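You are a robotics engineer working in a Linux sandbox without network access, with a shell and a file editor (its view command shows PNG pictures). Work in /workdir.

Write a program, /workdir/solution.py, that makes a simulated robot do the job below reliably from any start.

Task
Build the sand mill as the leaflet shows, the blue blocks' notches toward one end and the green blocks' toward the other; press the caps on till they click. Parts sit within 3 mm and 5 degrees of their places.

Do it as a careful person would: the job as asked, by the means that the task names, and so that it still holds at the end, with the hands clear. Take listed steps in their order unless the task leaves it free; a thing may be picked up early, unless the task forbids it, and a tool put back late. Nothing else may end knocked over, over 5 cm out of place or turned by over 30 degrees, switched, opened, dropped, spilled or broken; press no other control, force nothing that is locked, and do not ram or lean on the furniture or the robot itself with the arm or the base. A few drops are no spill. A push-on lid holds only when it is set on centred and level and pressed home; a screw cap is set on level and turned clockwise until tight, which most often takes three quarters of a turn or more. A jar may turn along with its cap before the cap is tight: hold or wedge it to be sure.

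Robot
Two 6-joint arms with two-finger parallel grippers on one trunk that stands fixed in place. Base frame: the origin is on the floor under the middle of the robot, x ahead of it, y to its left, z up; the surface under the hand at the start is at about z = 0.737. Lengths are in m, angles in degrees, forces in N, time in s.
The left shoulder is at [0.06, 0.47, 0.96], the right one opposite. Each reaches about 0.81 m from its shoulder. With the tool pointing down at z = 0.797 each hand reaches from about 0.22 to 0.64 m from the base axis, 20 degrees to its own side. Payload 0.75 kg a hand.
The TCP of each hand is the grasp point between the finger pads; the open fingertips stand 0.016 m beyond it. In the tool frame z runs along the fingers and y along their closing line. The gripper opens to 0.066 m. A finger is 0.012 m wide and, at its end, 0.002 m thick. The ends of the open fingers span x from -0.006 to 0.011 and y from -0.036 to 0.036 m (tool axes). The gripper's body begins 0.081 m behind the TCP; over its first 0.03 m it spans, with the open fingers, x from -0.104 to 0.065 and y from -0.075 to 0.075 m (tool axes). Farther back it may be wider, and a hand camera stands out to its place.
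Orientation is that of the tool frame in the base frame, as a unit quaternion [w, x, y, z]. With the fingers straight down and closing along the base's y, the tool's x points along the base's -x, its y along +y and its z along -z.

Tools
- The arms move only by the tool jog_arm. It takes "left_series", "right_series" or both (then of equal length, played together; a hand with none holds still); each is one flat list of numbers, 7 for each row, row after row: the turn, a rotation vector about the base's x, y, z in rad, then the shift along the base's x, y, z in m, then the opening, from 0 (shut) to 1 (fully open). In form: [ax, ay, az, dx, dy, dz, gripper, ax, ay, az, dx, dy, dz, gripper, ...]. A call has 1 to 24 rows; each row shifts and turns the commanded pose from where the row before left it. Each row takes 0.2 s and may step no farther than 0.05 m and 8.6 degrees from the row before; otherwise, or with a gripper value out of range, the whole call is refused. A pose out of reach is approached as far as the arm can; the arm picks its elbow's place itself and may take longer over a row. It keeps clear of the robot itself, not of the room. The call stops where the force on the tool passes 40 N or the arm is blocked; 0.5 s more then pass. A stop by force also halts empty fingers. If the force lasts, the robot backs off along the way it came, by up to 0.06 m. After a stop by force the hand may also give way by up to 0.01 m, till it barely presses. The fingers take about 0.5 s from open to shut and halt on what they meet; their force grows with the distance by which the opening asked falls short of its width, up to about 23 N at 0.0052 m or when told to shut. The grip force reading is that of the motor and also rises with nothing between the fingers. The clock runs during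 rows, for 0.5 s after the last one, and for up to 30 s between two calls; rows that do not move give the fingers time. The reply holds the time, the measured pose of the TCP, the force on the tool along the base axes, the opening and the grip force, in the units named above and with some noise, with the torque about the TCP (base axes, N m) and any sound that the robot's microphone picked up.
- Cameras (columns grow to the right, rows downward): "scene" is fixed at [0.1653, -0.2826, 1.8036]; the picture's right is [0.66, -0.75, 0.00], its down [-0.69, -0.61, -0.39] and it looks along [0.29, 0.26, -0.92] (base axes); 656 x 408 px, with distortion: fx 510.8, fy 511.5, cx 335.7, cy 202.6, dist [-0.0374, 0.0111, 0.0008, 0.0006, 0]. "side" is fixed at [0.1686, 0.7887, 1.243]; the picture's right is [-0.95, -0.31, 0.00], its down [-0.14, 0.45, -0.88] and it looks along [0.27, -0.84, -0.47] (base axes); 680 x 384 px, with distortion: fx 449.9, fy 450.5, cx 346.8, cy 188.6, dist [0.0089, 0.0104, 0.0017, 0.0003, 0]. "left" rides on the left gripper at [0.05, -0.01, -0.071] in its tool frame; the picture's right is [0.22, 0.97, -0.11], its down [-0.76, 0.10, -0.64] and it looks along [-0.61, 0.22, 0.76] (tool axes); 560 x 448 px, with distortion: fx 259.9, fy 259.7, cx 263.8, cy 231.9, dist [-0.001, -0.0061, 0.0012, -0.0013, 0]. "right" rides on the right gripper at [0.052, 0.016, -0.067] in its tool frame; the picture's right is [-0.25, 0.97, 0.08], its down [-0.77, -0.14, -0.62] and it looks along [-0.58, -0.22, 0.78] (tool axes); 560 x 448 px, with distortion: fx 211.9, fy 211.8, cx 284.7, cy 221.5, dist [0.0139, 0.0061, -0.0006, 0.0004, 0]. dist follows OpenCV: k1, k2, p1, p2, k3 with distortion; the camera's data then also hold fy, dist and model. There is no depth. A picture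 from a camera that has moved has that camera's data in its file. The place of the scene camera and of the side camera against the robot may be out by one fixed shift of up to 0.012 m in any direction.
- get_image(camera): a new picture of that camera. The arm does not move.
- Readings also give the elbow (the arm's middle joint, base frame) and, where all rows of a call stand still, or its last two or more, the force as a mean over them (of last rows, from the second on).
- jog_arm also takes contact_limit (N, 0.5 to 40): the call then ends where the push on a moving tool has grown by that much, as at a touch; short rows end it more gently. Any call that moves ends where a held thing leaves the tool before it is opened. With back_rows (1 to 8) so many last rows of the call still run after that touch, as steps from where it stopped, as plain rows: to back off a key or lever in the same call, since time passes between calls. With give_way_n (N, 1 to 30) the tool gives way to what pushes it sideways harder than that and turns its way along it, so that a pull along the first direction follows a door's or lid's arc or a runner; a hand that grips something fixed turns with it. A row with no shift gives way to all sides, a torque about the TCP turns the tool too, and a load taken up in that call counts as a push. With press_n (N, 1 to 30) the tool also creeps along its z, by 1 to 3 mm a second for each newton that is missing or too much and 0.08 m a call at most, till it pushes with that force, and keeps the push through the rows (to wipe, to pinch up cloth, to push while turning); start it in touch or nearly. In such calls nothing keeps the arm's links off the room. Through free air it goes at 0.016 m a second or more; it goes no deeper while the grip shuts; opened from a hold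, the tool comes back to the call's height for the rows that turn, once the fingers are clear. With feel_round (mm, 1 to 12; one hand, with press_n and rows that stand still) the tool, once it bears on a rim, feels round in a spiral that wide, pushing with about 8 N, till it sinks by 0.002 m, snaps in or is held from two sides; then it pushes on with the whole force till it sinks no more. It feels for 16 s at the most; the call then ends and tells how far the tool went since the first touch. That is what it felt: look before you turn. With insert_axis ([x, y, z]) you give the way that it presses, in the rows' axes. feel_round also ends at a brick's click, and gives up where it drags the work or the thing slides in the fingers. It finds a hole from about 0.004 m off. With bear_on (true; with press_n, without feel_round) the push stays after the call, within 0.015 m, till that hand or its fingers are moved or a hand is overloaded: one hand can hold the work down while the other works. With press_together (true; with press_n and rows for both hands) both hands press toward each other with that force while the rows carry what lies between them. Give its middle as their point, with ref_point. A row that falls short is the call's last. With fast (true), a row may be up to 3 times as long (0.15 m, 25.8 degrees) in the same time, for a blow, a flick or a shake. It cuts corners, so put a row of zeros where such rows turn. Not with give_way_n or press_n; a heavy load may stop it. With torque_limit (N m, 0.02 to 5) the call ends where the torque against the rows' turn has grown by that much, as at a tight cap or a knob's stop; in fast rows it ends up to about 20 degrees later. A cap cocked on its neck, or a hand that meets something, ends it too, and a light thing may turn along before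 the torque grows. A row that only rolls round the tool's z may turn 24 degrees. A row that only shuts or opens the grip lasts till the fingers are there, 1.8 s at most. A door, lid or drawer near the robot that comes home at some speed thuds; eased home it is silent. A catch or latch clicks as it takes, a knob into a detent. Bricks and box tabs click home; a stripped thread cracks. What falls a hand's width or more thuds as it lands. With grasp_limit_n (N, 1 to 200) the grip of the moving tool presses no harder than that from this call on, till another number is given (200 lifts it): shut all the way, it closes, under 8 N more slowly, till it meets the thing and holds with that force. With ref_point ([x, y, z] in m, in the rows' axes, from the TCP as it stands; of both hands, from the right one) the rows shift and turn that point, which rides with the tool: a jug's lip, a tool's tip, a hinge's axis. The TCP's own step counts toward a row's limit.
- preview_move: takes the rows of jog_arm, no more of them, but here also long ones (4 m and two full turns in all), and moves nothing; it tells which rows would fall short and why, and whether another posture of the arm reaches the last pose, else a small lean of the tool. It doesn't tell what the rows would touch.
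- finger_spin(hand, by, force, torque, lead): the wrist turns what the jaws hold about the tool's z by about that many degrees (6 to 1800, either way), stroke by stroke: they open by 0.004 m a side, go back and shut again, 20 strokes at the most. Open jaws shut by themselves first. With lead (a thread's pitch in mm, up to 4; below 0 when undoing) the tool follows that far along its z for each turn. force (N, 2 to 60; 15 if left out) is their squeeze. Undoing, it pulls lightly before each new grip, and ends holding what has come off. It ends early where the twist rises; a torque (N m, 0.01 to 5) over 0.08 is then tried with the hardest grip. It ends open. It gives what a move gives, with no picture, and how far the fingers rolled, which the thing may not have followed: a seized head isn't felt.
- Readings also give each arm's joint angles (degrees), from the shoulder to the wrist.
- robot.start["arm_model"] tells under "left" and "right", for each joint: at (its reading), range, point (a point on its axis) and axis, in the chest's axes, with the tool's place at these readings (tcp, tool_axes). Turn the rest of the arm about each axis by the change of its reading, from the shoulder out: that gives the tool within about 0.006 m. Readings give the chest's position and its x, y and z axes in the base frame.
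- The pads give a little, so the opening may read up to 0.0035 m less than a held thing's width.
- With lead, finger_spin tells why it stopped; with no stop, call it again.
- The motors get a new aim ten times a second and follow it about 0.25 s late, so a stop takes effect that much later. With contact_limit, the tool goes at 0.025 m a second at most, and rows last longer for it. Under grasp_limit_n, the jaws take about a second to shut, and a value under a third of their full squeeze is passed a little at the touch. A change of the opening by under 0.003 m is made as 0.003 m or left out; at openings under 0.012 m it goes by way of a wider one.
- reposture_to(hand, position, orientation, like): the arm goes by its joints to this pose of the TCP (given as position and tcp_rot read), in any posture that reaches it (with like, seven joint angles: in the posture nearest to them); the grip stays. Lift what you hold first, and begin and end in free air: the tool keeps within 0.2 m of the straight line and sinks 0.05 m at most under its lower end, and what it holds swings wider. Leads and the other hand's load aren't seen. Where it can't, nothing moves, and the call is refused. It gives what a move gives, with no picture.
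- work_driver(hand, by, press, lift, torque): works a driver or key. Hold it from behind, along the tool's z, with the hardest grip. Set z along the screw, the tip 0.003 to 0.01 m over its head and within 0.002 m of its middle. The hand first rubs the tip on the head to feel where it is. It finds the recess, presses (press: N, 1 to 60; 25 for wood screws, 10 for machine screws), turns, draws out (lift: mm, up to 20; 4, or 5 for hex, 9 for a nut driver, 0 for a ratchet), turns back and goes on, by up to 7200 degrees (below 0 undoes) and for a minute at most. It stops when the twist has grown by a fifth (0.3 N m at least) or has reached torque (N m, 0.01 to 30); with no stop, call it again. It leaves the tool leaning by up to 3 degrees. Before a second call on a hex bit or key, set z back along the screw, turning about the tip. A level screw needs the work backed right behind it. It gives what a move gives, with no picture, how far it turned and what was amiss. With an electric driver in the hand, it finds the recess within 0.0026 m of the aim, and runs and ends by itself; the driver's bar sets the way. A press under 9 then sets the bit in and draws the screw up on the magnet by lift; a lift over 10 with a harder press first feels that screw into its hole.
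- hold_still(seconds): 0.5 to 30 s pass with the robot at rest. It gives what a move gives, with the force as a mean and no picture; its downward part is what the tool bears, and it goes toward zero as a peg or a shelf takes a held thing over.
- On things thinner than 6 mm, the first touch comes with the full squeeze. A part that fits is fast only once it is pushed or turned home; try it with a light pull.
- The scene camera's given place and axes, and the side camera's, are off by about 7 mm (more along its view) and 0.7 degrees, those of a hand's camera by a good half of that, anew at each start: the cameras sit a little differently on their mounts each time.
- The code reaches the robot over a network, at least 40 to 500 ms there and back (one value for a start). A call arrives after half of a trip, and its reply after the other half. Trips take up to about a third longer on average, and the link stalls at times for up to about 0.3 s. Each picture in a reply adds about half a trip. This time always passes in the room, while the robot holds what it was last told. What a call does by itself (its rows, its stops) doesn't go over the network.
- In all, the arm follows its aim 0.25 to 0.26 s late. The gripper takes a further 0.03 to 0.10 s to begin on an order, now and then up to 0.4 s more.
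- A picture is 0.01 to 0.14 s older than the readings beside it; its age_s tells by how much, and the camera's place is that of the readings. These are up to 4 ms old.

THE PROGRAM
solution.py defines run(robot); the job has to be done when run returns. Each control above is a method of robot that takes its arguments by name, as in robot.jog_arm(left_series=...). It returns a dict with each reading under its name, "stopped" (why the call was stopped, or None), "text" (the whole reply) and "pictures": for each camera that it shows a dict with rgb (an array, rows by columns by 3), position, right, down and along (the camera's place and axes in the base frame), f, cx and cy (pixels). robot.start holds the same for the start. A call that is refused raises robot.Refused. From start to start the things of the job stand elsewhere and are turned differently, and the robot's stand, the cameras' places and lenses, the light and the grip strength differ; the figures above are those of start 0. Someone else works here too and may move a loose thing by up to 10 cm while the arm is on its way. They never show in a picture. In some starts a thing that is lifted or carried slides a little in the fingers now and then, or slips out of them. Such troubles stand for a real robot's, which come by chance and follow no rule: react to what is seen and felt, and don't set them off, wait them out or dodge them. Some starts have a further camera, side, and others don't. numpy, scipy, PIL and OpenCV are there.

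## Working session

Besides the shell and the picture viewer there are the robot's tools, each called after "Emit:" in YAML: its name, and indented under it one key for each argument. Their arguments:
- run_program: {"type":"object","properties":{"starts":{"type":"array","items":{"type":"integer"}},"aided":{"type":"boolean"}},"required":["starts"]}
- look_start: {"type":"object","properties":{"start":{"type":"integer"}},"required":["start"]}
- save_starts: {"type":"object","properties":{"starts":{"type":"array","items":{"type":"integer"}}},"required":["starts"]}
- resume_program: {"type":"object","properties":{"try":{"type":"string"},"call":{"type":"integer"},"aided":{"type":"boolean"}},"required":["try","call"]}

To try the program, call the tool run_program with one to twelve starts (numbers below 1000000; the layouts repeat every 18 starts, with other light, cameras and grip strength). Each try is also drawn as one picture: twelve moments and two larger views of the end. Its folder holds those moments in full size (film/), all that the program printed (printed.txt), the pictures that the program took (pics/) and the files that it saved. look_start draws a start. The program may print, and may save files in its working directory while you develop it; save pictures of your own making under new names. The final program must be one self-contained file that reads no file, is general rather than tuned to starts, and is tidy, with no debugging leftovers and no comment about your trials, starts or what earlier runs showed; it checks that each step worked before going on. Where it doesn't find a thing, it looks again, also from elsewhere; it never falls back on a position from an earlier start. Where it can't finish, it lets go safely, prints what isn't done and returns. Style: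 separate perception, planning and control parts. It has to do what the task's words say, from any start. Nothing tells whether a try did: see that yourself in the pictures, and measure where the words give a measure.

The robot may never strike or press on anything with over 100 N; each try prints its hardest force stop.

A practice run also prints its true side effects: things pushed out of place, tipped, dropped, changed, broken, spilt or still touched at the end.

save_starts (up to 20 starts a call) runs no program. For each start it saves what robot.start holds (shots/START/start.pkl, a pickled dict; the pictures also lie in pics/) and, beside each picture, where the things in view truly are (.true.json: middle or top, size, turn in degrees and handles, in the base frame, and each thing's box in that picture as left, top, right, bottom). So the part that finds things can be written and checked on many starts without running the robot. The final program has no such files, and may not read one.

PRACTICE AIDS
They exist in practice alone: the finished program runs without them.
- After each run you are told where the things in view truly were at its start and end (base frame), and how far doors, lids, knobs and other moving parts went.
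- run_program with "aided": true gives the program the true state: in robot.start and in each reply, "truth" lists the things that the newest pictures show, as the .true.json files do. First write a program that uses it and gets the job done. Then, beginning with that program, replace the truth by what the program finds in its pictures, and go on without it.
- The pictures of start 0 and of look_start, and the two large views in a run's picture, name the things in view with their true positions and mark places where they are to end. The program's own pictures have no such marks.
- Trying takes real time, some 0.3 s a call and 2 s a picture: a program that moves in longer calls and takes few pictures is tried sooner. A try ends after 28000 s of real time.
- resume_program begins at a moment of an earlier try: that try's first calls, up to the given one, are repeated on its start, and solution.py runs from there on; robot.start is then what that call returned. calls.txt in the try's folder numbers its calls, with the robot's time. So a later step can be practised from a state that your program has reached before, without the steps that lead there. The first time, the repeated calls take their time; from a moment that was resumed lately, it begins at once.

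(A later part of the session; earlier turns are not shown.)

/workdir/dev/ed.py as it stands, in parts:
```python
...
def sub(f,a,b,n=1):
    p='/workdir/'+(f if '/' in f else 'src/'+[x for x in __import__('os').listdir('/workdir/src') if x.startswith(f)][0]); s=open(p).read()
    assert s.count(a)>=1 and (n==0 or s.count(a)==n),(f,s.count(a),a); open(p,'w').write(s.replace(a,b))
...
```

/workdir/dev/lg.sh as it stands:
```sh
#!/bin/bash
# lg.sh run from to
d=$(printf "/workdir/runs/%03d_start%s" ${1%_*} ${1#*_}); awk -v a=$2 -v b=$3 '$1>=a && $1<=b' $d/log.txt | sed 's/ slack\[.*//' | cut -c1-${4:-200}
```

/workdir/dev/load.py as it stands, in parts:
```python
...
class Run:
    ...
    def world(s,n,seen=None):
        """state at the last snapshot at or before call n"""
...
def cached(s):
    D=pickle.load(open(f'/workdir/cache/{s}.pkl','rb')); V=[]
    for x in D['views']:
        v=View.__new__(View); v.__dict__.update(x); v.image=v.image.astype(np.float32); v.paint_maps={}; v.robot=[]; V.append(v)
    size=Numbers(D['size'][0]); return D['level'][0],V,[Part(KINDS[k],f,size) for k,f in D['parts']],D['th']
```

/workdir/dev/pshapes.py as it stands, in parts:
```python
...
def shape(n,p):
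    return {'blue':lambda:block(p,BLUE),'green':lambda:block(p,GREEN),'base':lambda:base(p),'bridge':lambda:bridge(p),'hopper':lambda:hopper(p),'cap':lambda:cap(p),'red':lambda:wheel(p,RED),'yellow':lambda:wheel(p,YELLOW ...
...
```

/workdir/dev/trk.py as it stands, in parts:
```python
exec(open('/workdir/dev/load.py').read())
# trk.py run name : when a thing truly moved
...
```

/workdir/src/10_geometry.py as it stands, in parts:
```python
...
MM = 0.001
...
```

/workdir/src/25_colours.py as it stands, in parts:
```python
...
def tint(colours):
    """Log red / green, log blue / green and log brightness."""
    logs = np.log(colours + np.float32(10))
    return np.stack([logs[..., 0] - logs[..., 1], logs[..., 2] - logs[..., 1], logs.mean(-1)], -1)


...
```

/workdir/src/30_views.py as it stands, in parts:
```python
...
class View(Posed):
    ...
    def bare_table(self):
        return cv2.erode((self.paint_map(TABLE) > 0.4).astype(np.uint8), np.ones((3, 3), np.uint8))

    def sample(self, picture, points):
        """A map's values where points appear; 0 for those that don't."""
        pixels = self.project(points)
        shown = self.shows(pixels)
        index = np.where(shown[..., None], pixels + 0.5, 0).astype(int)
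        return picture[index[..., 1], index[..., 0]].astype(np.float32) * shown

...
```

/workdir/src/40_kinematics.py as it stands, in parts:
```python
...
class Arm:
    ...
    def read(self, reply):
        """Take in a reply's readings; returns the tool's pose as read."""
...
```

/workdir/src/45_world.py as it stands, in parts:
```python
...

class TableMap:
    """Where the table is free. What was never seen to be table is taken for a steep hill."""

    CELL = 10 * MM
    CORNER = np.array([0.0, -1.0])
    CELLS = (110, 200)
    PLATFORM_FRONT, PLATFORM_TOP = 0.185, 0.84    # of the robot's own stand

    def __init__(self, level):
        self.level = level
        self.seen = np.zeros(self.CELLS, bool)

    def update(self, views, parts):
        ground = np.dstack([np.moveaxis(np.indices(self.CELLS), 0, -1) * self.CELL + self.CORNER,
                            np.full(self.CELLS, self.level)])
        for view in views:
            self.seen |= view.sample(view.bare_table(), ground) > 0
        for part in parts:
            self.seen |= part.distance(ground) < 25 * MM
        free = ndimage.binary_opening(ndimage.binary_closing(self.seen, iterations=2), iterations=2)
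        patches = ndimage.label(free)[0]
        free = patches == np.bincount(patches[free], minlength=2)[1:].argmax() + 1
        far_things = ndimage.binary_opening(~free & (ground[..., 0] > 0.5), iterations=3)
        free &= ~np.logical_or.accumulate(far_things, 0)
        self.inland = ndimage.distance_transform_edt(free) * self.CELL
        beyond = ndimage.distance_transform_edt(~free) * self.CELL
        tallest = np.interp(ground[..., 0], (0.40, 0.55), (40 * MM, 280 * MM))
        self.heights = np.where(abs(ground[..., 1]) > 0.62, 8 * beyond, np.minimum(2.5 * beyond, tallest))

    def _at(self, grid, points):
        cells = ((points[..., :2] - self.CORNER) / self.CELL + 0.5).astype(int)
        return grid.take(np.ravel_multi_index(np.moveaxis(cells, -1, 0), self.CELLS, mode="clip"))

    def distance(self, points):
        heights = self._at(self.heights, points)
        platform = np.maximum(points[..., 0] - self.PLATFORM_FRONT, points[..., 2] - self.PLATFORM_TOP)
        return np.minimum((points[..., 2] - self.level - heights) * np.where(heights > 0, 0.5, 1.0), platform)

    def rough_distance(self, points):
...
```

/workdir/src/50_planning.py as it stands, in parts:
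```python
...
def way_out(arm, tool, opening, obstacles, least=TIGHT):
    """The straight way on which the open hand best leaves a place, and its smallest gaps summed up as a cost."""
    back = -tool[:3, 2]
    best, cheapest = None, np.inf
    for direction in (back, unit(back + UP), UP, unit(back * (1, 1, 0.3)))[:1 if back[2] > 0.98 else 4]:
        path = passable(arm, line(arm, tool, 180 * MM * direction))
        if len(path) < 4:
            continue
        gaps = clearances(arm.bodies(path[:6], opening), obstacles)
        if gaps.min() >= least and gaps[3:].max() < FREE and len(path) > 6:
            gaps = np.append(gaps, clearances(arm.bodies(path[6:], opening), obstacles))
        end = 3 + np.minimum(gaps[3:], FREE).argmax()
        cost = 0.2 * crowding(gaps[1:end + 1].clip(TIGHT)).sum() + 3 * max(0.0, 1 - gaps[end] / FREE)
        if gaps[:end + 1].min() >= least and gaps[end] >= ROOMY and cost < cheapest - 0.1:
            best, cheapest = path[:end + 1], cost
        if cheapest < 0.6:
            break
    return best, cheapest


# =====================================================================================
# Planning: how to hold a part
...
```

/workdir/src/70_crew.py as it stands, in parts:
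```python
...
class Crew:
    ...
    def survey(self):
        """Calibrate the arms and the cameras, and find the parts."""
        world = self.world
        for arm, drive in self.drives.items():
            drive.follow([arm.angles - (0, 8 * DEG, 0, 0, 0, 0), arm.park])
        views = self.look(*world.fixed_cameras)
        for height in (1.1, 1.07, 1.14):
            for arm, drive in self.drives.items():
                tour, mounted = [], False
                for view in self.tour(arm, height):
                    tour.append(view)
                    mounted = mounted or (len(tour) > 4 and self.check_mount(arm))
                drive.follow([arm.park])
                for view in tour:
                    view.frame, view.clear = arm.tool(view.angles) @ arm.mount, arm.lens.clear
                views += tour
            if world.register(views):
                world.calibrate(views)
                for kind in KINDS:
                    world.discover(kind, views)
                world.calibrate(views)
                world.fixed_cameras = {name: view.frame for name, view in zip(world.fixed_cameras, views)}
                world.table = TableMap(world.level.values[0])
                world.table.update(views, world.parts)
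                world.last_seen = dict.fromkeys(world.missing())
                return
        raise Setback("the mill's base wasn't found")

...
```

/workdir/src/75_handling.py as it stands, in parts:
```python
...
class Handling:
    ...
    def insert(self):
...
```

```bash
cd /workdir && export OMP_NUM_THREADS=1 OPENBLAS_NUM_THREADS=1 && cp -r src old/src_ctx8a && cat dev/ed.py && cat > /tmp/e.py <<'E'
import sys; sys.path.insert(0,'dev')
from ed import *
sub('45','''    def __init__(self, level):
        self.level = level
        self.seen = np.zeros(self.CELLS, bool)
''','''    FARTHEST = 0.74

    def __init__(self, level, views):
        self.level = level
        self.seen = np.zeros(self.CELLS, bool)
        self.rim = find_pail(views, level)
''')
sub('45','''    # of the robot's own stand

    FARTHEST''','''    # of the robot's own stand
    FARTHEST''')
sub('45','''            self.seen |= view.sample(view.bare_table(), ground) > 0
''','''            self.seen |= (view.sample(view.bare_table(), ground) > 0) & (ground[..., 0] < self.FARTHEST)
''')
sub('45','''        self.inland = ndimage.distance_transform_edt(free) * self.CELL
''','''        self.inland = np.minimum(ndimage.distance_transform_edt(free) * self.CELL, self._from_pail(ground))
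''')
sub('45','''    def distance(self, points):
        heights = self._at(self.heights, points)
        platform = np.maximum(points[..., 0] - self.PLATFORM_FRONT, points[..., 2] - self.PLATFORM_TOP)
        return np.minimum((points[..., 2] - self.level - heights) * np.where(heights > 0, 0.5, 1.0), platform)
''','''    def _from_pail(self, points):
        x, y, z = np.moveaxis(points - self.rim, -1, 0)
        return np.maximum(np.sqrt(x * x + y * y) - PAIL_RADIUS * (self.rim[2] - self.level), z) - 15 * MM

    def distance(self, points):
        heights = self._at(self.heights, points)
        platform = np.maximum(points[..., 0] - self.PLATFORM_FRONT, points[..., 2] - self.PLATFORM_TOP)
        ground = (points[..., 2] - self.level - heights) * np.where(heights > 0, 0.5, 1.0)
        return np.minimum(np.minimum(ground, platform), self._from_pail(points))
''')
sub('45','''

class TableMap:''','''
PAIL_RADIUS = 0.52          # at its rim, as a share of its height


def find_pail(views, level):
    """The middle of the pail's rim; infinitely far if there is none. Its wall mirrors the table, but the rim glints."""
    cell, best, clearest = 3 * MM, np.array([np.inf, 0.0, level]), 0.16
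    spots = np.moveaxis(np.mgrid[0.15:1.05:cell, -0.85:0.7:cell], 0, -1)
    glints = [cv2.morphologyEx(tint(view.image)[..., 2], cv2.MORPH_TOPHAT, np.ones((7, 7))).clip(0.15, 0.6) - 0.15
              for view in views]
    for height in np.arange(124, 160, 3) * MM:
        plane = np.dstack([spots, np.full(spots.shape[:2], level + height)])
        off = abs(np.hypot(*np.mgrid[-32:33, -32:33]) - PAIL_RADIUS * height / cell)
        ring = (off < 1) / np.sum(off < 1) - (off < 4) / np.sum(off < 4)
        scores = cv2.filter2D(sum(view.sample(glint, plane) for view, glint in zip(views, glints)), -1, ring)
        if scores.max() > clearest:
            best, clearest = plane.reshape(-1, 3)[scores.argmax()], scores.max()
    return best


class TableMap:''')
sub('70','TableMap(world.level.values[0])','TableMap(world.level.values[0], views)')
E
python3 /tmp/e.py; sed -n 1,12p src/45_world.py; cat > /tmp/a.py <<'E'
exec(open('dev/load.py').read())
import inspect
exec(open('src/45_world.py').read().replace('    return best\n\n\nclass TableMap','    return best,clearest\n\n\nclass TableMap'))
for f in sorted(glob.glob('cache/*.pkl')):
    s=int(f[6:-4]); level,V,P,th=cached(s); t=th.get('sand pail'); o=[]
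    for PAIL_RADIUS in (0.48,0.5,0.52):
        c,a=find_pail(V,level); o+=['%.2f'%a,((c[:2]-t['centre'][:2])*1000).round() if t else c[:2]]
    print(s,*o)
E
python3 /tmp/a.py
```

```text
import re
def sub(f,a,b,n=1):
    p='/workdir/'+(f if '/' in f else 'src/'+[x for x in __import__('os').listdir('/workdir/src') if x.startswith(f)][0]); s=open(p).read()
    assert s.count(a)>=1 and (n==0 or s.count(a)==n),(f,s.count(a),a); open(p,'w').write(s.replace(a,b))
def redef(f,name,new,cls=None):
    """replace a def/class (by name; optional class) with new text"""
    p='/workdir/src/'+[x for x in __import__('os').listdir('/workdir/src') if x.startswith(f)][0]; s=open(p).read()
    import ast; t=ast.parse(s); pool=t.body if cls is None else [c for c in t.body if getattr(c,'name','')==cls][0].body
    N=[n for n in pool if getattr(n,'name','')==name] or [n for c in t.body if isinstance(c,ast.ClassDef) for n in c.body if getattr(n,'name','')==name]
    assert len(N)==1,(name,len(N)); n=N[0]; L=s.split('\n'); a=min([n.lineno]+[d.lineno for d in n.decorator_list])-1
    if new.strip(): L[a:n.end_lineno]=new.strip('\n').split('\n')
    else:
        while a and not L[a-1].strip(): a-=1
        del L[a:n.end_lineno]
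    open(p,'w').write('\n'.join(L))


# =====================================================================================
# Perception: what is known of the scene, and how pictures bring it up to date
# =====================================================================================

WIDE = (20, 10, 5, 3, 2)    # reaches for a fit to something that may have shifted

PAIL_RADIUS = 0.52          # at its rim, as a share of its height


def find_pail(views, level):
0 0.20 [ 0.83 -0.44] 0.24 [ 0.84 -0.44] 0.31 [ 0.84 -0.44]
10 0.40 [-4.  0.] 0.46 [-4.  0.] 0.48 [ 2. -3.]
108 0.28 [-8. -7.] 0.28 [-2. -4.] 0.33 [-5. -1.]
109 0.36 [-5. -2.] 0.38 [-2. -2.] 0.35 [1. 4.]
110 0.34 [7. 0.] 0.37 [7. 3.] 0.26 [10.  6.]
111 0.22 [-3.  3.] 0.26 [12.  0.] 0.33 [6. 3.]
112 0.23 [16.  1.] 0.26 [16.  4.] 0.29 [10. 10.]
113 0.27 [-11.   2.] 0.25 [-11.  -1.] 0.25 [-5. -4.]
114 0.30 [-10.   1.] 0.36 [-7.  4.] 0.30 [-4.  1.]
115 0.43 [-4.  0.] 0.40 [-4.  0.] 0.34 [5. 3.]
116 0.41 [-15.   1.] 0.46 [-9. -2.] 0.49 [-3. -2.]
117 0.29 [-1.  5.] 0.29 [2. 5.] 0.26 [ 2. -1.]
13 0.27 [ 0.85 -0.53] 0.27 [ 0.85 -0.54] 0.30 [ 0.85 -0.54]
14 0.19 [-6. -2.] 0.20 [-12.   4.] 0.22 [-9.  4.]
15 0.38 [-12.  -8.] 0.38 [-9. -5.] 0.30 [-3. -5.]
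16 0.36 [ 0.77 -0.55] 0.41 [ 0.77 -0.55] 0.37 [ 0.77 -0.54]
29 0.18 [ 0.81 -0.54] 0.22 [ 0.81 -0.53] 0.24 [ 0.81 -0.53]
3 0.38 [ 3. -3.] 0.43 [3. 0.] 0.42 [3. 3.]
35 0.16 [inf  0.] 0.16 [inf  0.] 0.16 [inf  0.]
4 0.31 [-2. 13.] 0.34 [ 7. 10.] 0.36 [ 7. 10.]
8 0.38 [-6. -5.] 0.48 [-6. -2.] 0.42 [-3.  1.]
```

```bash
cd /workdir && cat src/22_kinds.py; grep -n "cap" runs/021_start112/log.txt | grep -n "SETBACK\|TRANSFER\|found\|DROP" | cut -c1-220
```

```text
# =====================================================================================
# Models: how each kind of part may stand, be held and be seated
# =====================================================================================

class Grasp:
    """The fingers pinch a spot (mm) across the y of the part's axes, which may be turned to a bearing and rolled.

    The tool is pitched from straight down toward x. It may come leaning sideways; the part then tips into line with it.
    In a snug grasp a finger goes into a notch.
    """

    def __init__(self, spot, width, pitch, flipped, bearing=0, roll=0, lean=0, cost=0.0, snug=False):
        self.spot, self.width, self.lean, self.snug = np.array(spot) * MM, width * MM, lean * DEG, snug
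        self.axes = turn(2, bearing * DEG) @ turn(0, roll * DEG)
        self.rotation = turn(1, (180 - pitch) * DEG) @ turn(2, np.pi * flipped)
        self.cost = cost + (pitch / 70) ** 2 + abs(lean) / 4

    def tool(self, scale, coming=False):
        """The tool's pose in the part's frame."""
        rotation = self.axes @ turn(0, self.lean * coming) @ self.rotation
        return pose(rotation, self.spot * scale - rotation @ PINCH)

    def opening(self, scale):
        return min(self.width * scale + (6 if self.snug else 14 + 20 * abs(self.lean)) * MM, FULL_OPENING)

    def as_held(self, hold, scale):
        """The grasp as it has turned out, with the part at this pose of the tool's frame."""
        actual, tool = copy.copy(self), inverse(hold)
        actual.axes, actual.rotation, actual.spot = np.eye(3), tool[:3, :3], carry(tool, PINCH[None])[0] / scale
        return actual


def fan(spot, width, pitches, **details):
    return [Grasp(spot, width, pitch, flipped, **details) for pitch in pitches for flipped in (0, 1)]


def block_grasps(height):
    """Across the thickness; a block that lies flat is taken between its notch and its end, or across its height."""
    grasps = []
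    for depth, shallow in ((16, 0.0), (8, 0.8)):
        grasps += fan((0, 0, height - depth), 20, (-45, -30, -15, 0, 15, 30, 45), cost=shallow)
        for sign, x in itertools.product(SIGNS, (32, 48)):
            pitches = sign * np.array([0, 15, 30, 40, 48, 56, 65])
            grasps += fan((-sign * x, 0, height - depth), 20, pitches, cost=shallow + (x / 45) ** 2)
    for sign in SIGNS:
        grasps += fan((-sign * 45, 0, 14), 20, (sign * 135, sign * 150), cost=5.0)
    for (x, pitch), lean in itertools.product(((0, 0), (0, -25), (0, 25), (48, -40), (-48, 40)), (-40, -30, -15, 15, 30, 40)):
        grasps += fan((x, 0, height - 16), 20, (pitch,), lean=lean, cost=(x / 45) ** 2)
    in_notch = (32, 2, 2.5), (45, 2, 2.5), (58, 3, 3), (70, 4, 3.5), (90, 4.5, 1.5), (108, 8.5, 1)
    for sign, (pitch, y, depth) in itertools.product(SIGNS, in_notch):
        grasps += fan((41.55, -sign * y, height - depth), 41.9, (sign * pitch,), bearing=90, cost=12.0, snug=True)
    if height * MM < FULL_OPENING:
        for roll, x in itertools.product((-90, 90), (-45, 0, 45)):
            grasps += fan((x, -roll / 60, height / 2), height, (-45, -20, 0, 20, 45), roll=roll, cost=6.0 + abs(x) / 45)
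    return grasps


def bridge_grasps():
    """Across a beam or a crossbar; one that lies on its side also across the upper beam's height."""
    grasps = fan((0, POST_Y, 22), 20, (-20, -10, 0, 10, 20)) + fan((22, 0, 29), 12, range(-60, 61, 15), bearing=90, cost=0.5)
    for sign in SIGNS:
        grasps += fan((-sign * 42, POST_Y, 22), 20, sign * np.array([0, 15, 30, 45, 60, 135, 150]), cost=1.0)
    return grasps + fan((0, POST_Y, BRIDGE_HEIGHT / 2), BRIDGE_HEIGHT, (-25, 0, 25), roll=-90, cost=3.0)


def wheel_grasps(radius):
    return [Grasp((0, 0, radius), 36, pitch, 0, lean=lean) for lean in (0, -25, 25) for pitch in range(-30, 31, 30 if lean else 6)]


def cap_grasps():
    """A cap that has fallen over is taken less deep, to spare the table."""
    grasps = fan((0, 0, 9.5), 18, (0, 15, 30, 40, 45, 50))
    for pitch in (35, 45, 55, 90, 110, 125, 140):
        grasps += fan((0, 0, 9.5) + 3 * turn(1, -pitch * DEG)[:, 2], 18, (pitch,), cost=2.0)
    return grasps


def hopper_grasps():
    """Across the flat walls, or by one of them; one that has fallen over also by a slanted wall or the spigot."""
    grasps = fan((0, 0, 42), 55, range(-45, 46, 15)) + fan((0, 26, 42), 3, range(-45, 46, 15), cost=1.0)
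    grasps += fan((41.5, 0, 48.5), 3.5, (-45, -35, 35, 45), bearing=90, roll=30, cost=4.0)
    return grasps + fan((0, 0, 30), 55, (-130, -120, -110)) + fan((0, 19, 1), 28, (90, 110, 135, 150, 180), bearing=-90)


def spins(axis, count):
    return pose(turn(axis, np.arange(count) * 2 * np.pi / count))


class Kind:
    """A kind of part. Symmetries map it onto itself.

    Stances are the ways it rests over the table's origin; from each, one grasp can turn it into an earlier one.
    """

    def __init__(self, name, shape, paint, count, symmetries, grasps, height=0, tumbles=()):
        self.name, self.shape, self.paint, self.count = name, shape, paint, count
        self.symmetries, self.grasps = symmetries, grasps
        self.stances = [pose(None, height * MM * UP)]
        for axis, angle in tumbles:
            rotation = turn(axis, angle * DEG)
            self.stances.append(pose(rotation, -(shape.corners @ rotation[2]).min() * UP))

    def yaws(self, stance, step):
        """The different turns that the part can have in a stance, by steps of so many degrees."""
        upward = self.stances[stance][2, :3]
        repeats = np.sum(upward @ self.symmetries[:, :3, :3] @ upward > 0.9999)
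        return np.arange(0, 360 / repeats, step) * DEG

    def coat(self):
        """Some points just under the surface where that has the part's own colour."""
        coloured = Shape([solid for solid in self.shape.solids if solid.paint == self.paint])
        points = np.argwhere(abs(coloured.field + 2 * MM) <= 1.01 * MM) * coloured.CELL + coloured.low - coloured.RANGE
        return np.random.default_rng(0).permutation(points)[:200]


WHEEL_SPINS = (spins(1, 72)[:, None] @ spins(2, 2)).reshape(-1, 4, 4)
BLOCK_TUMBLES = ((0, 90), (0, -90), (1, 90), (1, -90), (0, 180))
BASE = Kind("base", base_shape(), WOOD, 1, spins(2, 2), [
    grasp for x, y in POSTS for bearing in range(0, 360, 20)
    for grasp in fan((x, y, 45), 10, (45, 60), bearing=bearing)])
BLUE_BLOCK = Kind("blue block", block_shape(BLUE_HEIGHT, BLUE), BLUE, 2, spins(2, 1),
                  block_grasps(BLUE_HEIGHT), tumbles=BLOCK_TUMBLES)
GREEN_BLOCK = Kind("green block", block_shape(GREEN_HEIGHT, GREEN), GREEN, 2, spins(2, 1),
                   block_grasps(GREEN_HEIGHT), tumbles=BLOCK_TUMBLES)
RED_WHEEL = Kind("red wheel", wheel_shape(40, RED), RED, 1, WHEEL_SPINS,
                 wheel_grasps(31), 52, ((0, 0), (0, 40)))
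YELLOW_WHEEL = Kind("yellow wheel", wheel_shape(30, YELLOW), YELLOW, 1, WHEEL_SPINS,
                    wheel_grasps(21), 52, ((0, 0), (0, 41)))
BRIDGE = Kind("bridge", bridge_shape(), WHITE, 1, spins(2, 2), bridge_grasps(), tumbles=((0, 90), (1, 90), (0, 180)))
CAP = Kind("cap", cap_shape(), PURPLE, 4, spins(2, 36), cap_grasps(), tumbles=((1, 90), (0, 180)))
HOPPER = Kind("hopper", hopper_shape(), ORANGE, 1, spins(2, 2), hopper_grasps(), tumbles=((1, 60), (0, 180), (0, 90)))
WHEEL_REST = Kind("wheel rest", rest_shape(), BROWN, 1, spins(2, 1), [])
WHEELS, BLOCKS = (RED_WHEEL, YELLOW_WHEEL), (BLUE_BLOCK, GREEN_BLOCK)
KINDS = (BASE, BLUE_BLOCK, GREEN_BLOCK, BRIDGE, HOPPER, WHEEL_REST, RED_WHEEL, YELLOW_WHEEL, CAP)


class Seat:
    """A part's place in the frame of the mill's base, and the height at which it first meets the mill (mm)."""

    def __init__(self, kind, position, entry, yaw=0):
        self.kind, self.position, self.yaw = kind, np.array(position) * MM, yaw * DEG
        self.travel = (entry - position[2]) * MM
        self.rise = (POST_TOP + (28 if kind in WHEELS else 18) - position[2]) * MM

    def pose(self, scale):
        return pose(turn(2, self.yaw), self.position * scale)


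BLUE_TOP = PLATE_TOP + BLUE_HEIGHT
GREEN_TOP = BLUE_TOP + GREEN_HEIGHT
BRIDGE_TOP = GREEN_TOP + BRIDGE_HEIGHT
LEAFLET = (
    [Seat(BLUE_BLOCK, (0, sign * POST_Y, PLATE_TOP), POST_TOP) for sign in SIGNS]
    + [Seat(RED_WHEEL, (NOTCH_X, 0, BLUE_TOP - NOTCH_DEPTH + AXLE_RADIUS), BLUE_TOP + AXLE_RADIUS)]
    + [Seat(GREEN_BLOCK, (0, sign * POST_Y, BLUE_TOP), POST_TOP, 180) for sign in SIGNS]
    + [Seat(YELLOW_WHEEL, (-NOTCH_X, 0, GREEN_TOP - NOTCH_DEPTH + AXLE_RADIUS), GREEN_TOP + AXLE_RADIUS),
       Seat(BRIDGE, (0, 0, GREEN_TOP), POST_TOP)]
    + [Seat(CAP, (x, y, BRIDGE_TOP), POST_TOP) for x, y in POSTS]
    + [Seat(HOPPER, (0, 0, BRIDGE_TOP - SPIGOT + 1.8), BRIDGE_TOP)])


class Part(Body):
    """A part is held, at its seat in the mill, in one of its stances on the table, or (stance None) lies anyhow."""

    def __init__(self, kind, frame, size, stance=0):
        super().__init__(kind.shape, frame, size)
        self.kind, self.stance, self.seat = kind, stance, None
        self.fast = kind is not CAP    # a cap is fast only once it has clicked
1:303: 464 740 TRANSFER cap left seat cost 4.6 from [477.9 328.6] to [444.6 -93.5] spot [-2.1 0. 11.6] tilt 44 lean 0
10:334: 503 794 TRANSFER cap left seat cost 4.2 from [556.8 351. ] to [379. -101.6] spot [-1.7 0. 12. ] tilt 34 lean 0
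14:345: 515 815 === DROP cap from height 56
16:354: 539 858 TRANSFER cap left seat cost 4.2 from [555.6 351.5] to [379. -101.5] spot [-1.7 0. 12. ] tilt 34 lean 0
18:357: 543 867 !!SETBACK the cap isn't where it was
20:364: 567 909 TRANSFER cap left seat cost 4.5 from [497. 360.6] to [378.9 -101.4] spot [-2.1 0. 11.6] tilt 45 lean 0
28:393: 602 960 TRANSFER cap left seat cost 4.6 from [351.5 420.8] to [435. -9.1] spot [-2.1 0. 11.6] tilt 44 lean 0
34:405: 614 983 !!SETBACK the cap has slid too far in the fingers
42:421: 623 994 !!SETBACK the cap isn't where it was
44:427: 644 1029 TRANSFER cap left seat cost 10.8 from [761.2 313.6] to [435.2 -9.1] spot [-2.1 0. 11.6] tilt 45 lean 0
56:464: 695 1090 TRANSFER cap left table cost 14.3 from [343.1 427.7] to [410. 420.] spot [-1.9 0. 7.2] tilt 50 lean 0
62:482: 720 1132 TRANSFER cap left seat cost 5.1 from [406.8 425.7] to [369.2 -16.3] spot [-2.5 0. 11.2] tilt 55 lean 0
69:496: 737 1167 !!SETBACK the cap has slid too far in the fingers
73:511: 753 1192 TRANSFER cap left seat cost 5.1 from [330. 102.4] to [369.3 -16.1] spot [-2.5 0. 11.2] tilt 55 lean 0
```

```bash
cd /workdir && dev/lg.sh 21_112 503 760 170 | grep -v "glide\|settle\|bear\|align\|press\|release" | cut -c1-150
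```

```text
 503 794 see ss bas 94/77 d[0.3 -0.1 0.3] e[2. 5.5 -2.7]0.8
 503 794 TRANSFER cap left seat cost 4.2 from [556.8 351. ] to [379. -101.6] spot [-1.7 0. 12. ] tilt 34 lean 0
 503 794 seize
 508 806 see l cap 88 d[0.2 -0.6 -2. ] e[-3.8 6. -2.7]
 510 809 see l cap 89 d[0.1 -0.3 -0.6] e[-4.1 5.4 -2.7]
 511 810 grip 0.0 -> 15.6
 512 812 insert
 513 812 see l cap 88 d[0. -0. -0. -0.3 0.2 0.4] e[-3.6 4.8 -3. ]
 513 812 carry_over
 515 815 === DROP cap from height 56
 516 817 grip 23.6 -> 23.6
 516 817 !!SETBACK dropped
 516 817 back_out
 517 818 grip 30.6 -> 30.8
 520 820 see ss bas 95 d[-0. 0. -0.] e[2. 5.5 -2.7]0.8
 520 820 FIND cap
 539 858 found True 0 [555.6 351.5 751.4] e[54.6 -1.5 -2.6] TRUE [([0.443, -0.1, 0.923], -64.0, 0), ([0.501, 0.353, 0.754], -120.0, 0), ([0.763, 0.303
 539 858 TRANSFER cap left seat cost 4.2 from [555.6 351.5] to [379. -101.5] spot [-1.7 0. 12. ] tilt 34 lean 0
 539 858 seize
 543 867 see l cap 0 d[0. 0. 0.] e[54.6 -1.5 -2.6]
 543 867 !!SETBACK the cap isn't where it was
 543 867 back_out
 544 869 grip 30.6 -> 30.8
 547 871 see ss bas 95 d[-0. -0. 0.1] e[1.9 5.6 -2.7]0.7
 547 871 FIND cap
 567 909 found True 0 [497. 360.6 751.4] e[-4. 7.6 -2.6] TRUE [([0.443, -0.1, 0.923], -64.0, 0), ([0.501, 0.353, 0.754], -120.0, 0), ([0.763, 0.303, 0
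 567 909 TRANSFER cap left seat cost 4.5 from [497. 360.6] to [378.9 -101.4] spot [-2.1 0. 11.6] tilt 45 lean 0
 567 909 seize
 571 919 see l cap 80 d[-0. 1.2 -3.5] e[-2.7 4.1 -2.7]
 573 922 see l cap 46 d[0.1 -0.4 1. ] e[-3.2 5. -2.6]
 574 924 grip 0.0 -> 15.6
 575 925 insert
 576 925 see l cap 76 d[-0. 0. 0. -0.9 0.5 0.7] e[-2.1 4.2 -2.4]
 576 925 carry_over
 580 934 see l cap 91 d[-0. -0. 0. -0.1 -0.1 0.4] e[1.8 2. -1.9]
 585 942 see lr cap 91/78 d[0. -0. 0. 1.1 -0.3 -2.8] e[2.1 4.4 -2.9] bas 61/85 d[-0.1 -0.2 -0.3] e[1.7 5.3 -2.4]0.6 bri 89/92 d[-0. -0. -0.1 -0.2 -0.3
 590 946 see lr cap 91/85 d[-0. -0. 0. 0.1 -0. -0.3] e[1.8 4.4 -3.3] bas 58/86 d[-0. 0.1 -0.2] e[1.8 5.1 -2.6]0.6 bri 88/91 d[0. -0. -0. 0.1 -0.2 -0.1
 593 949 see lr cap 83/77 d[0. 0. -0. 0.2 -0.5 0.3] e[1.7 4.1 -3. ] bas 65 d[0.3 0.4 -0. ] e[2.2 5.1 -2.6]0.9 bri 90/90 d[0. -0. 0.3 0.4 -0.1 -0. ] e[
 597 956 ## ['heard: snap']
 599 959 grip 30.6 -> 30.4
 602 960 see ss bas 72/93 d[-0.3 -0.3 0.8] e[1.9 5.9 -2.7]0.6
 602 960 TRANSFER cap left seat cost 4.6 from [351.5 420.8] to [435. -9.1] spot [-2.1 0. 11.6] tilt 44 lean 0
 602 960 seize
 609 977 see l cap 64 d[0. -0.8 -0.4] e[-5.3 5.3 -2.7]
 611 979 see l cap 82 d[0.1 -0.2 1.2] e[-5.4 6.5 -2.7]
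 612 981 grip 0.0 -> 15.6
 613 983 insert
 614 983 see l cap 26 d[-0. 0. 0. -1.1 0.1 0.2] e[-5.3 5.4 -3.4]
 614 983 see l cap 23 d[0. -0. 0. 2. 0.2 0.2] e[-6.4 7.3 -9.2]
 614 983 see l cap 50 d[0. -0. -0. 5.1 0.3 -0.3] e[-7.3 8.9 -14.7]
 614 983 !!SETBACK the cap has slid too far in the fingers
 614 983 back_out
 614 983 set_aside
 614 983 put_down
 615 983 see l cap 27 d[0. 0. 0. 0.1 0.5 0.6] e[-7.2 9.6 -15.4]
 615 983 see l cap 44 d[-0. 0. -0. 1.5 -0.6 2.6] e[-9.4 11.1 -23.9]
 615 983 see l cap 44 d[-0. -0. -0. 5.3 -0.2 1. ] e[-9.8 12.6 -28. ]
 615 983 carry_over
 618 987 see l cap 36 d[0. -0. -0. 1. -0.1 -2.3] e[-5.2 12.2 -22.3]
 618 987 see l cap 25 d[0. -0. -0. 2.4 0.2 1.1] e[-5. 15.6 -31.7]
 618 987 see l cap 30 d[-0. -0. -0. 1.4 -0.2 1.4] e[-5.4 15. -40.6]
 621 992 grip 30.6 -> 30.4
 623 994 see l cap 0 d[0. 0. 0.] e[22. -2. -2.6]
 623 994 !!SETBACK the cap isn't where it was
 624 996 grip 30.6 -> 30.4
 627 998 see ss bas 95/57 d[0. 0.2 -0.1] e[2.1 5.8 -2.7]0.6
 627 998 FIND cap
 644 1029 found True 2 [343.1 427.7 751.4] e[-4.9 5.7 -2.6] TRUE [([0.443, -0.1, 0.923], -64.0, 0), ([0.377, -0.107, 0.923], -145.0, 0), ([0.763, 0.30
 644 1029 TRANSFER cap left seat cost 10.8 from [761.2 313.6] to [435.2 -9.1] spot [-2.1 0. 11.6] tilt 45 lean 0
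 644 1029 seize
 647 1036 see l cap 84 d[-0.1 1.7 -1.8] e[-0.2 8.8 -2.7]
 649 1038 see l cap 58 d[0. -1.3 0.3] e[-1.5 9.1 -2.6]
 650 1040 grip 0.0 -> 15.6
 651 1042 insert
 652 1042 see l cap 92 d[-0. -0. 0. -0.9 0.1 0.4] e[-1. 8.8 -2.3]
 652 1042 carry_over
 655 1048 see l cap 92 d[0. -0. -0. -0.6 0.2 1.5] e[1. 2.7 -2.7]
 659 1054 see lr cap 72/88 d[-0. -0. 0. 1.3 -0.2 -3.4] e[0.3 5.4 -2.8] bas 57/52 d[0.1 -0.3 -0.6] e[1.8 5.2 -2.5]0.8 bri 87/94 d[0. -0. 0.1 -0.3 -0.6 
 667 1062 see lr cap 76/88 d[0. -0. -0. 0. -0.3 -0.2] e[0.3 4.9 -2.7] bas 59/58 d[0.1 0.1 0.2] e[1.9 5.4 -2.6]0.8 bri 93/84 d[-0. 0. 0.1 0.1 0.2 -0.1]
 670 1065 see lr cap 78/80 d[0. 0. -0. -0.4 -0. 0.5] e[0.1 3.9 -3.2] bas 55/44 d[-0.2 -0.3 0.1] e[1.6 5.5 -2.6]0.6 bri 83/93 d[0. -0. -0.2 -0.3 0.1 0.
 672 1065 see lr cap 78/75 d[0. 0. -0. -0. 0. -0.1] e[0.3 4. -3.5] bas 51/43 d[0. -0. -0.] e[0.6 5.5 -2.6]0.6 bri 93/82 d[0. 0. 0. -0. -0. 0.] e[0.6 5
 681 1074 see lr cap 78/79 d[0. 0. -0. -0.1 0.1 0. ] e[1.1 4.5 -2.8] bas 57/51 d[0.8 1.1 0.7] e[1.7 5.2 -2.6]0.4 bri 92/84 d[-0. 0. 0.8 1.1 0.8 -0. ] 
 684 1077 see lr cap 76/80 d[0. -0. -0. 0.1 -0. -0.1] e[0.2 4.1 -2.9] bas 54/54 d[0.1 -0.1 0.1] e[1.6 5.3 -2.6]0.5 bri 92/83 d[0. -0. 0.1 -0.1 0.1 0. 
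 687 1079 see lr cap 57/78 d[0. 0. 0. 0.1 -0.1 0. ] e[1. 4.7 -3.4] bas 56/46 d[-0.1 -0.1 -0. ] e[1.4 5.2 -2.6]0.5 bri 93/77 d[0. 0. -0.1 -0.1 -0.1 0. 
 690 1085 ## ['heard: snap']
 692 1088 grip 30.6 -> 30.4
 695 1090 see ss bas 92/74 d[0.3 0.2 0.9] e[0.7 5.2 -2.7]0.8
 695 1090 TRANSFER cap left table cost 14.3 from [343.1 427.7] to [410. 420.] spot [-1.9 0. 7.2] tilt 50 lean 0
 695 1090 seize
 700 1104 see l cap 96 d[0. 0.2 -0. ] e[-4.8 5.7 -2.7]
 702 1106 see l cap 97 d[0. 0.2 0.3] e[-4.6 5.9 -2.7]
 707 1113 grip 0.0 -> 15.6
 708 1115 put_down
 709 1115 see l cap 83 d[0. 0. -0. 0.1 0.3 1.4] e[-4.4 5.7 -4.3]
 709 1115 carry_over
 713 1124 see l cap 81 d[-0. 0. 0. 0.9 -0.3 -2.7] e[-3.8 7.2 -1.8]
 716 1130 grip 30.6 -> 30.4
 718 1132 see l cap 96 d[0.4 -3.2 5.7] e[-3.8 8.9 -2.8]
 720 1132 see ss bas 96/61 d[-0.1 0.2 -0. ] e[0.9 5.1 -2.7]0.8
 720 1132 TRANSFER cap left seat cost 5.1 from [406.8 425.7] to [369.2 -16.3] spot [-2.5 0. 11.2] tilt 55 lean 0
 720 1132 seize
 724 1145 see l cap 93 d[0.1 -0.7 -4.8] e[-4.5 4.1 -2.8]
 726 1147 see l cap 72 d[-1.1 -0.3 -1.5] e[-4.6 2.6 -2.8]
 731 1154 grip 0.0 -> 15.6
 732 1156 insert
 733 1156 see l cap 88 d[0. -0. 0. 0.6 0.3 -1. ] e[-5. 4.2 -2.1]
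 733 1156 carry_over
 737 1167 see l cap 48 d[-0. 0. -0. 0.2 -0.2 -0.4] e[0.2 3.9 -3.6]
 737 1167 see l cap 50 d[0. -0. 0. 4.4 0.7 1.2] e[-0.9 0.2 -9. ]
 737 1167 see l cap 64 d[0. -0. 0. 9. 1.4 1.8] e[-1.7 -2.9 -13.6]
 737 1167 !!SETBACK the cap has slid too far in the fingers
 737 1167 back_out
 737 1167 set_aside
 738 1168 put_down
 739 1168 see l cap 62 d[0. -0. 0. 0.4 -0. -1.1] e[-1.2 -2.8 -12.1]
 739 1168 carry_over
 744 1183 see l cap 80 d[0. -0. 0. 2.4 -0.9 -6.3] e[-5.5 0.5 -6. ]
 744 1183 carry_over
 749 1190 grip 30.6 -> 30.4
 751 1192 see l cap 93 d[-0.4 0. 2.4] e[-4.5 1.7 -2.8]
 753 1192 see ss bas 96/45 d[0. 0.1 0.2] e[0.9 5.3 -2.7]0.8
 753 1192 TRANSFER cap left seat cost 5.1 from [330. 102.4] to [369.3 -16.1] spot [-2.5 0. 11.2] tilt 55 lean 0
 753 1192 seize
 757 1202 see l cap 94 d[-0.2 1.9 2.2] e[-2.5 3.9 -2.8]
 759 1205 see l cap 96 d[0.6 0.5 -0. ] e[-2.1 4. -2.7]
```

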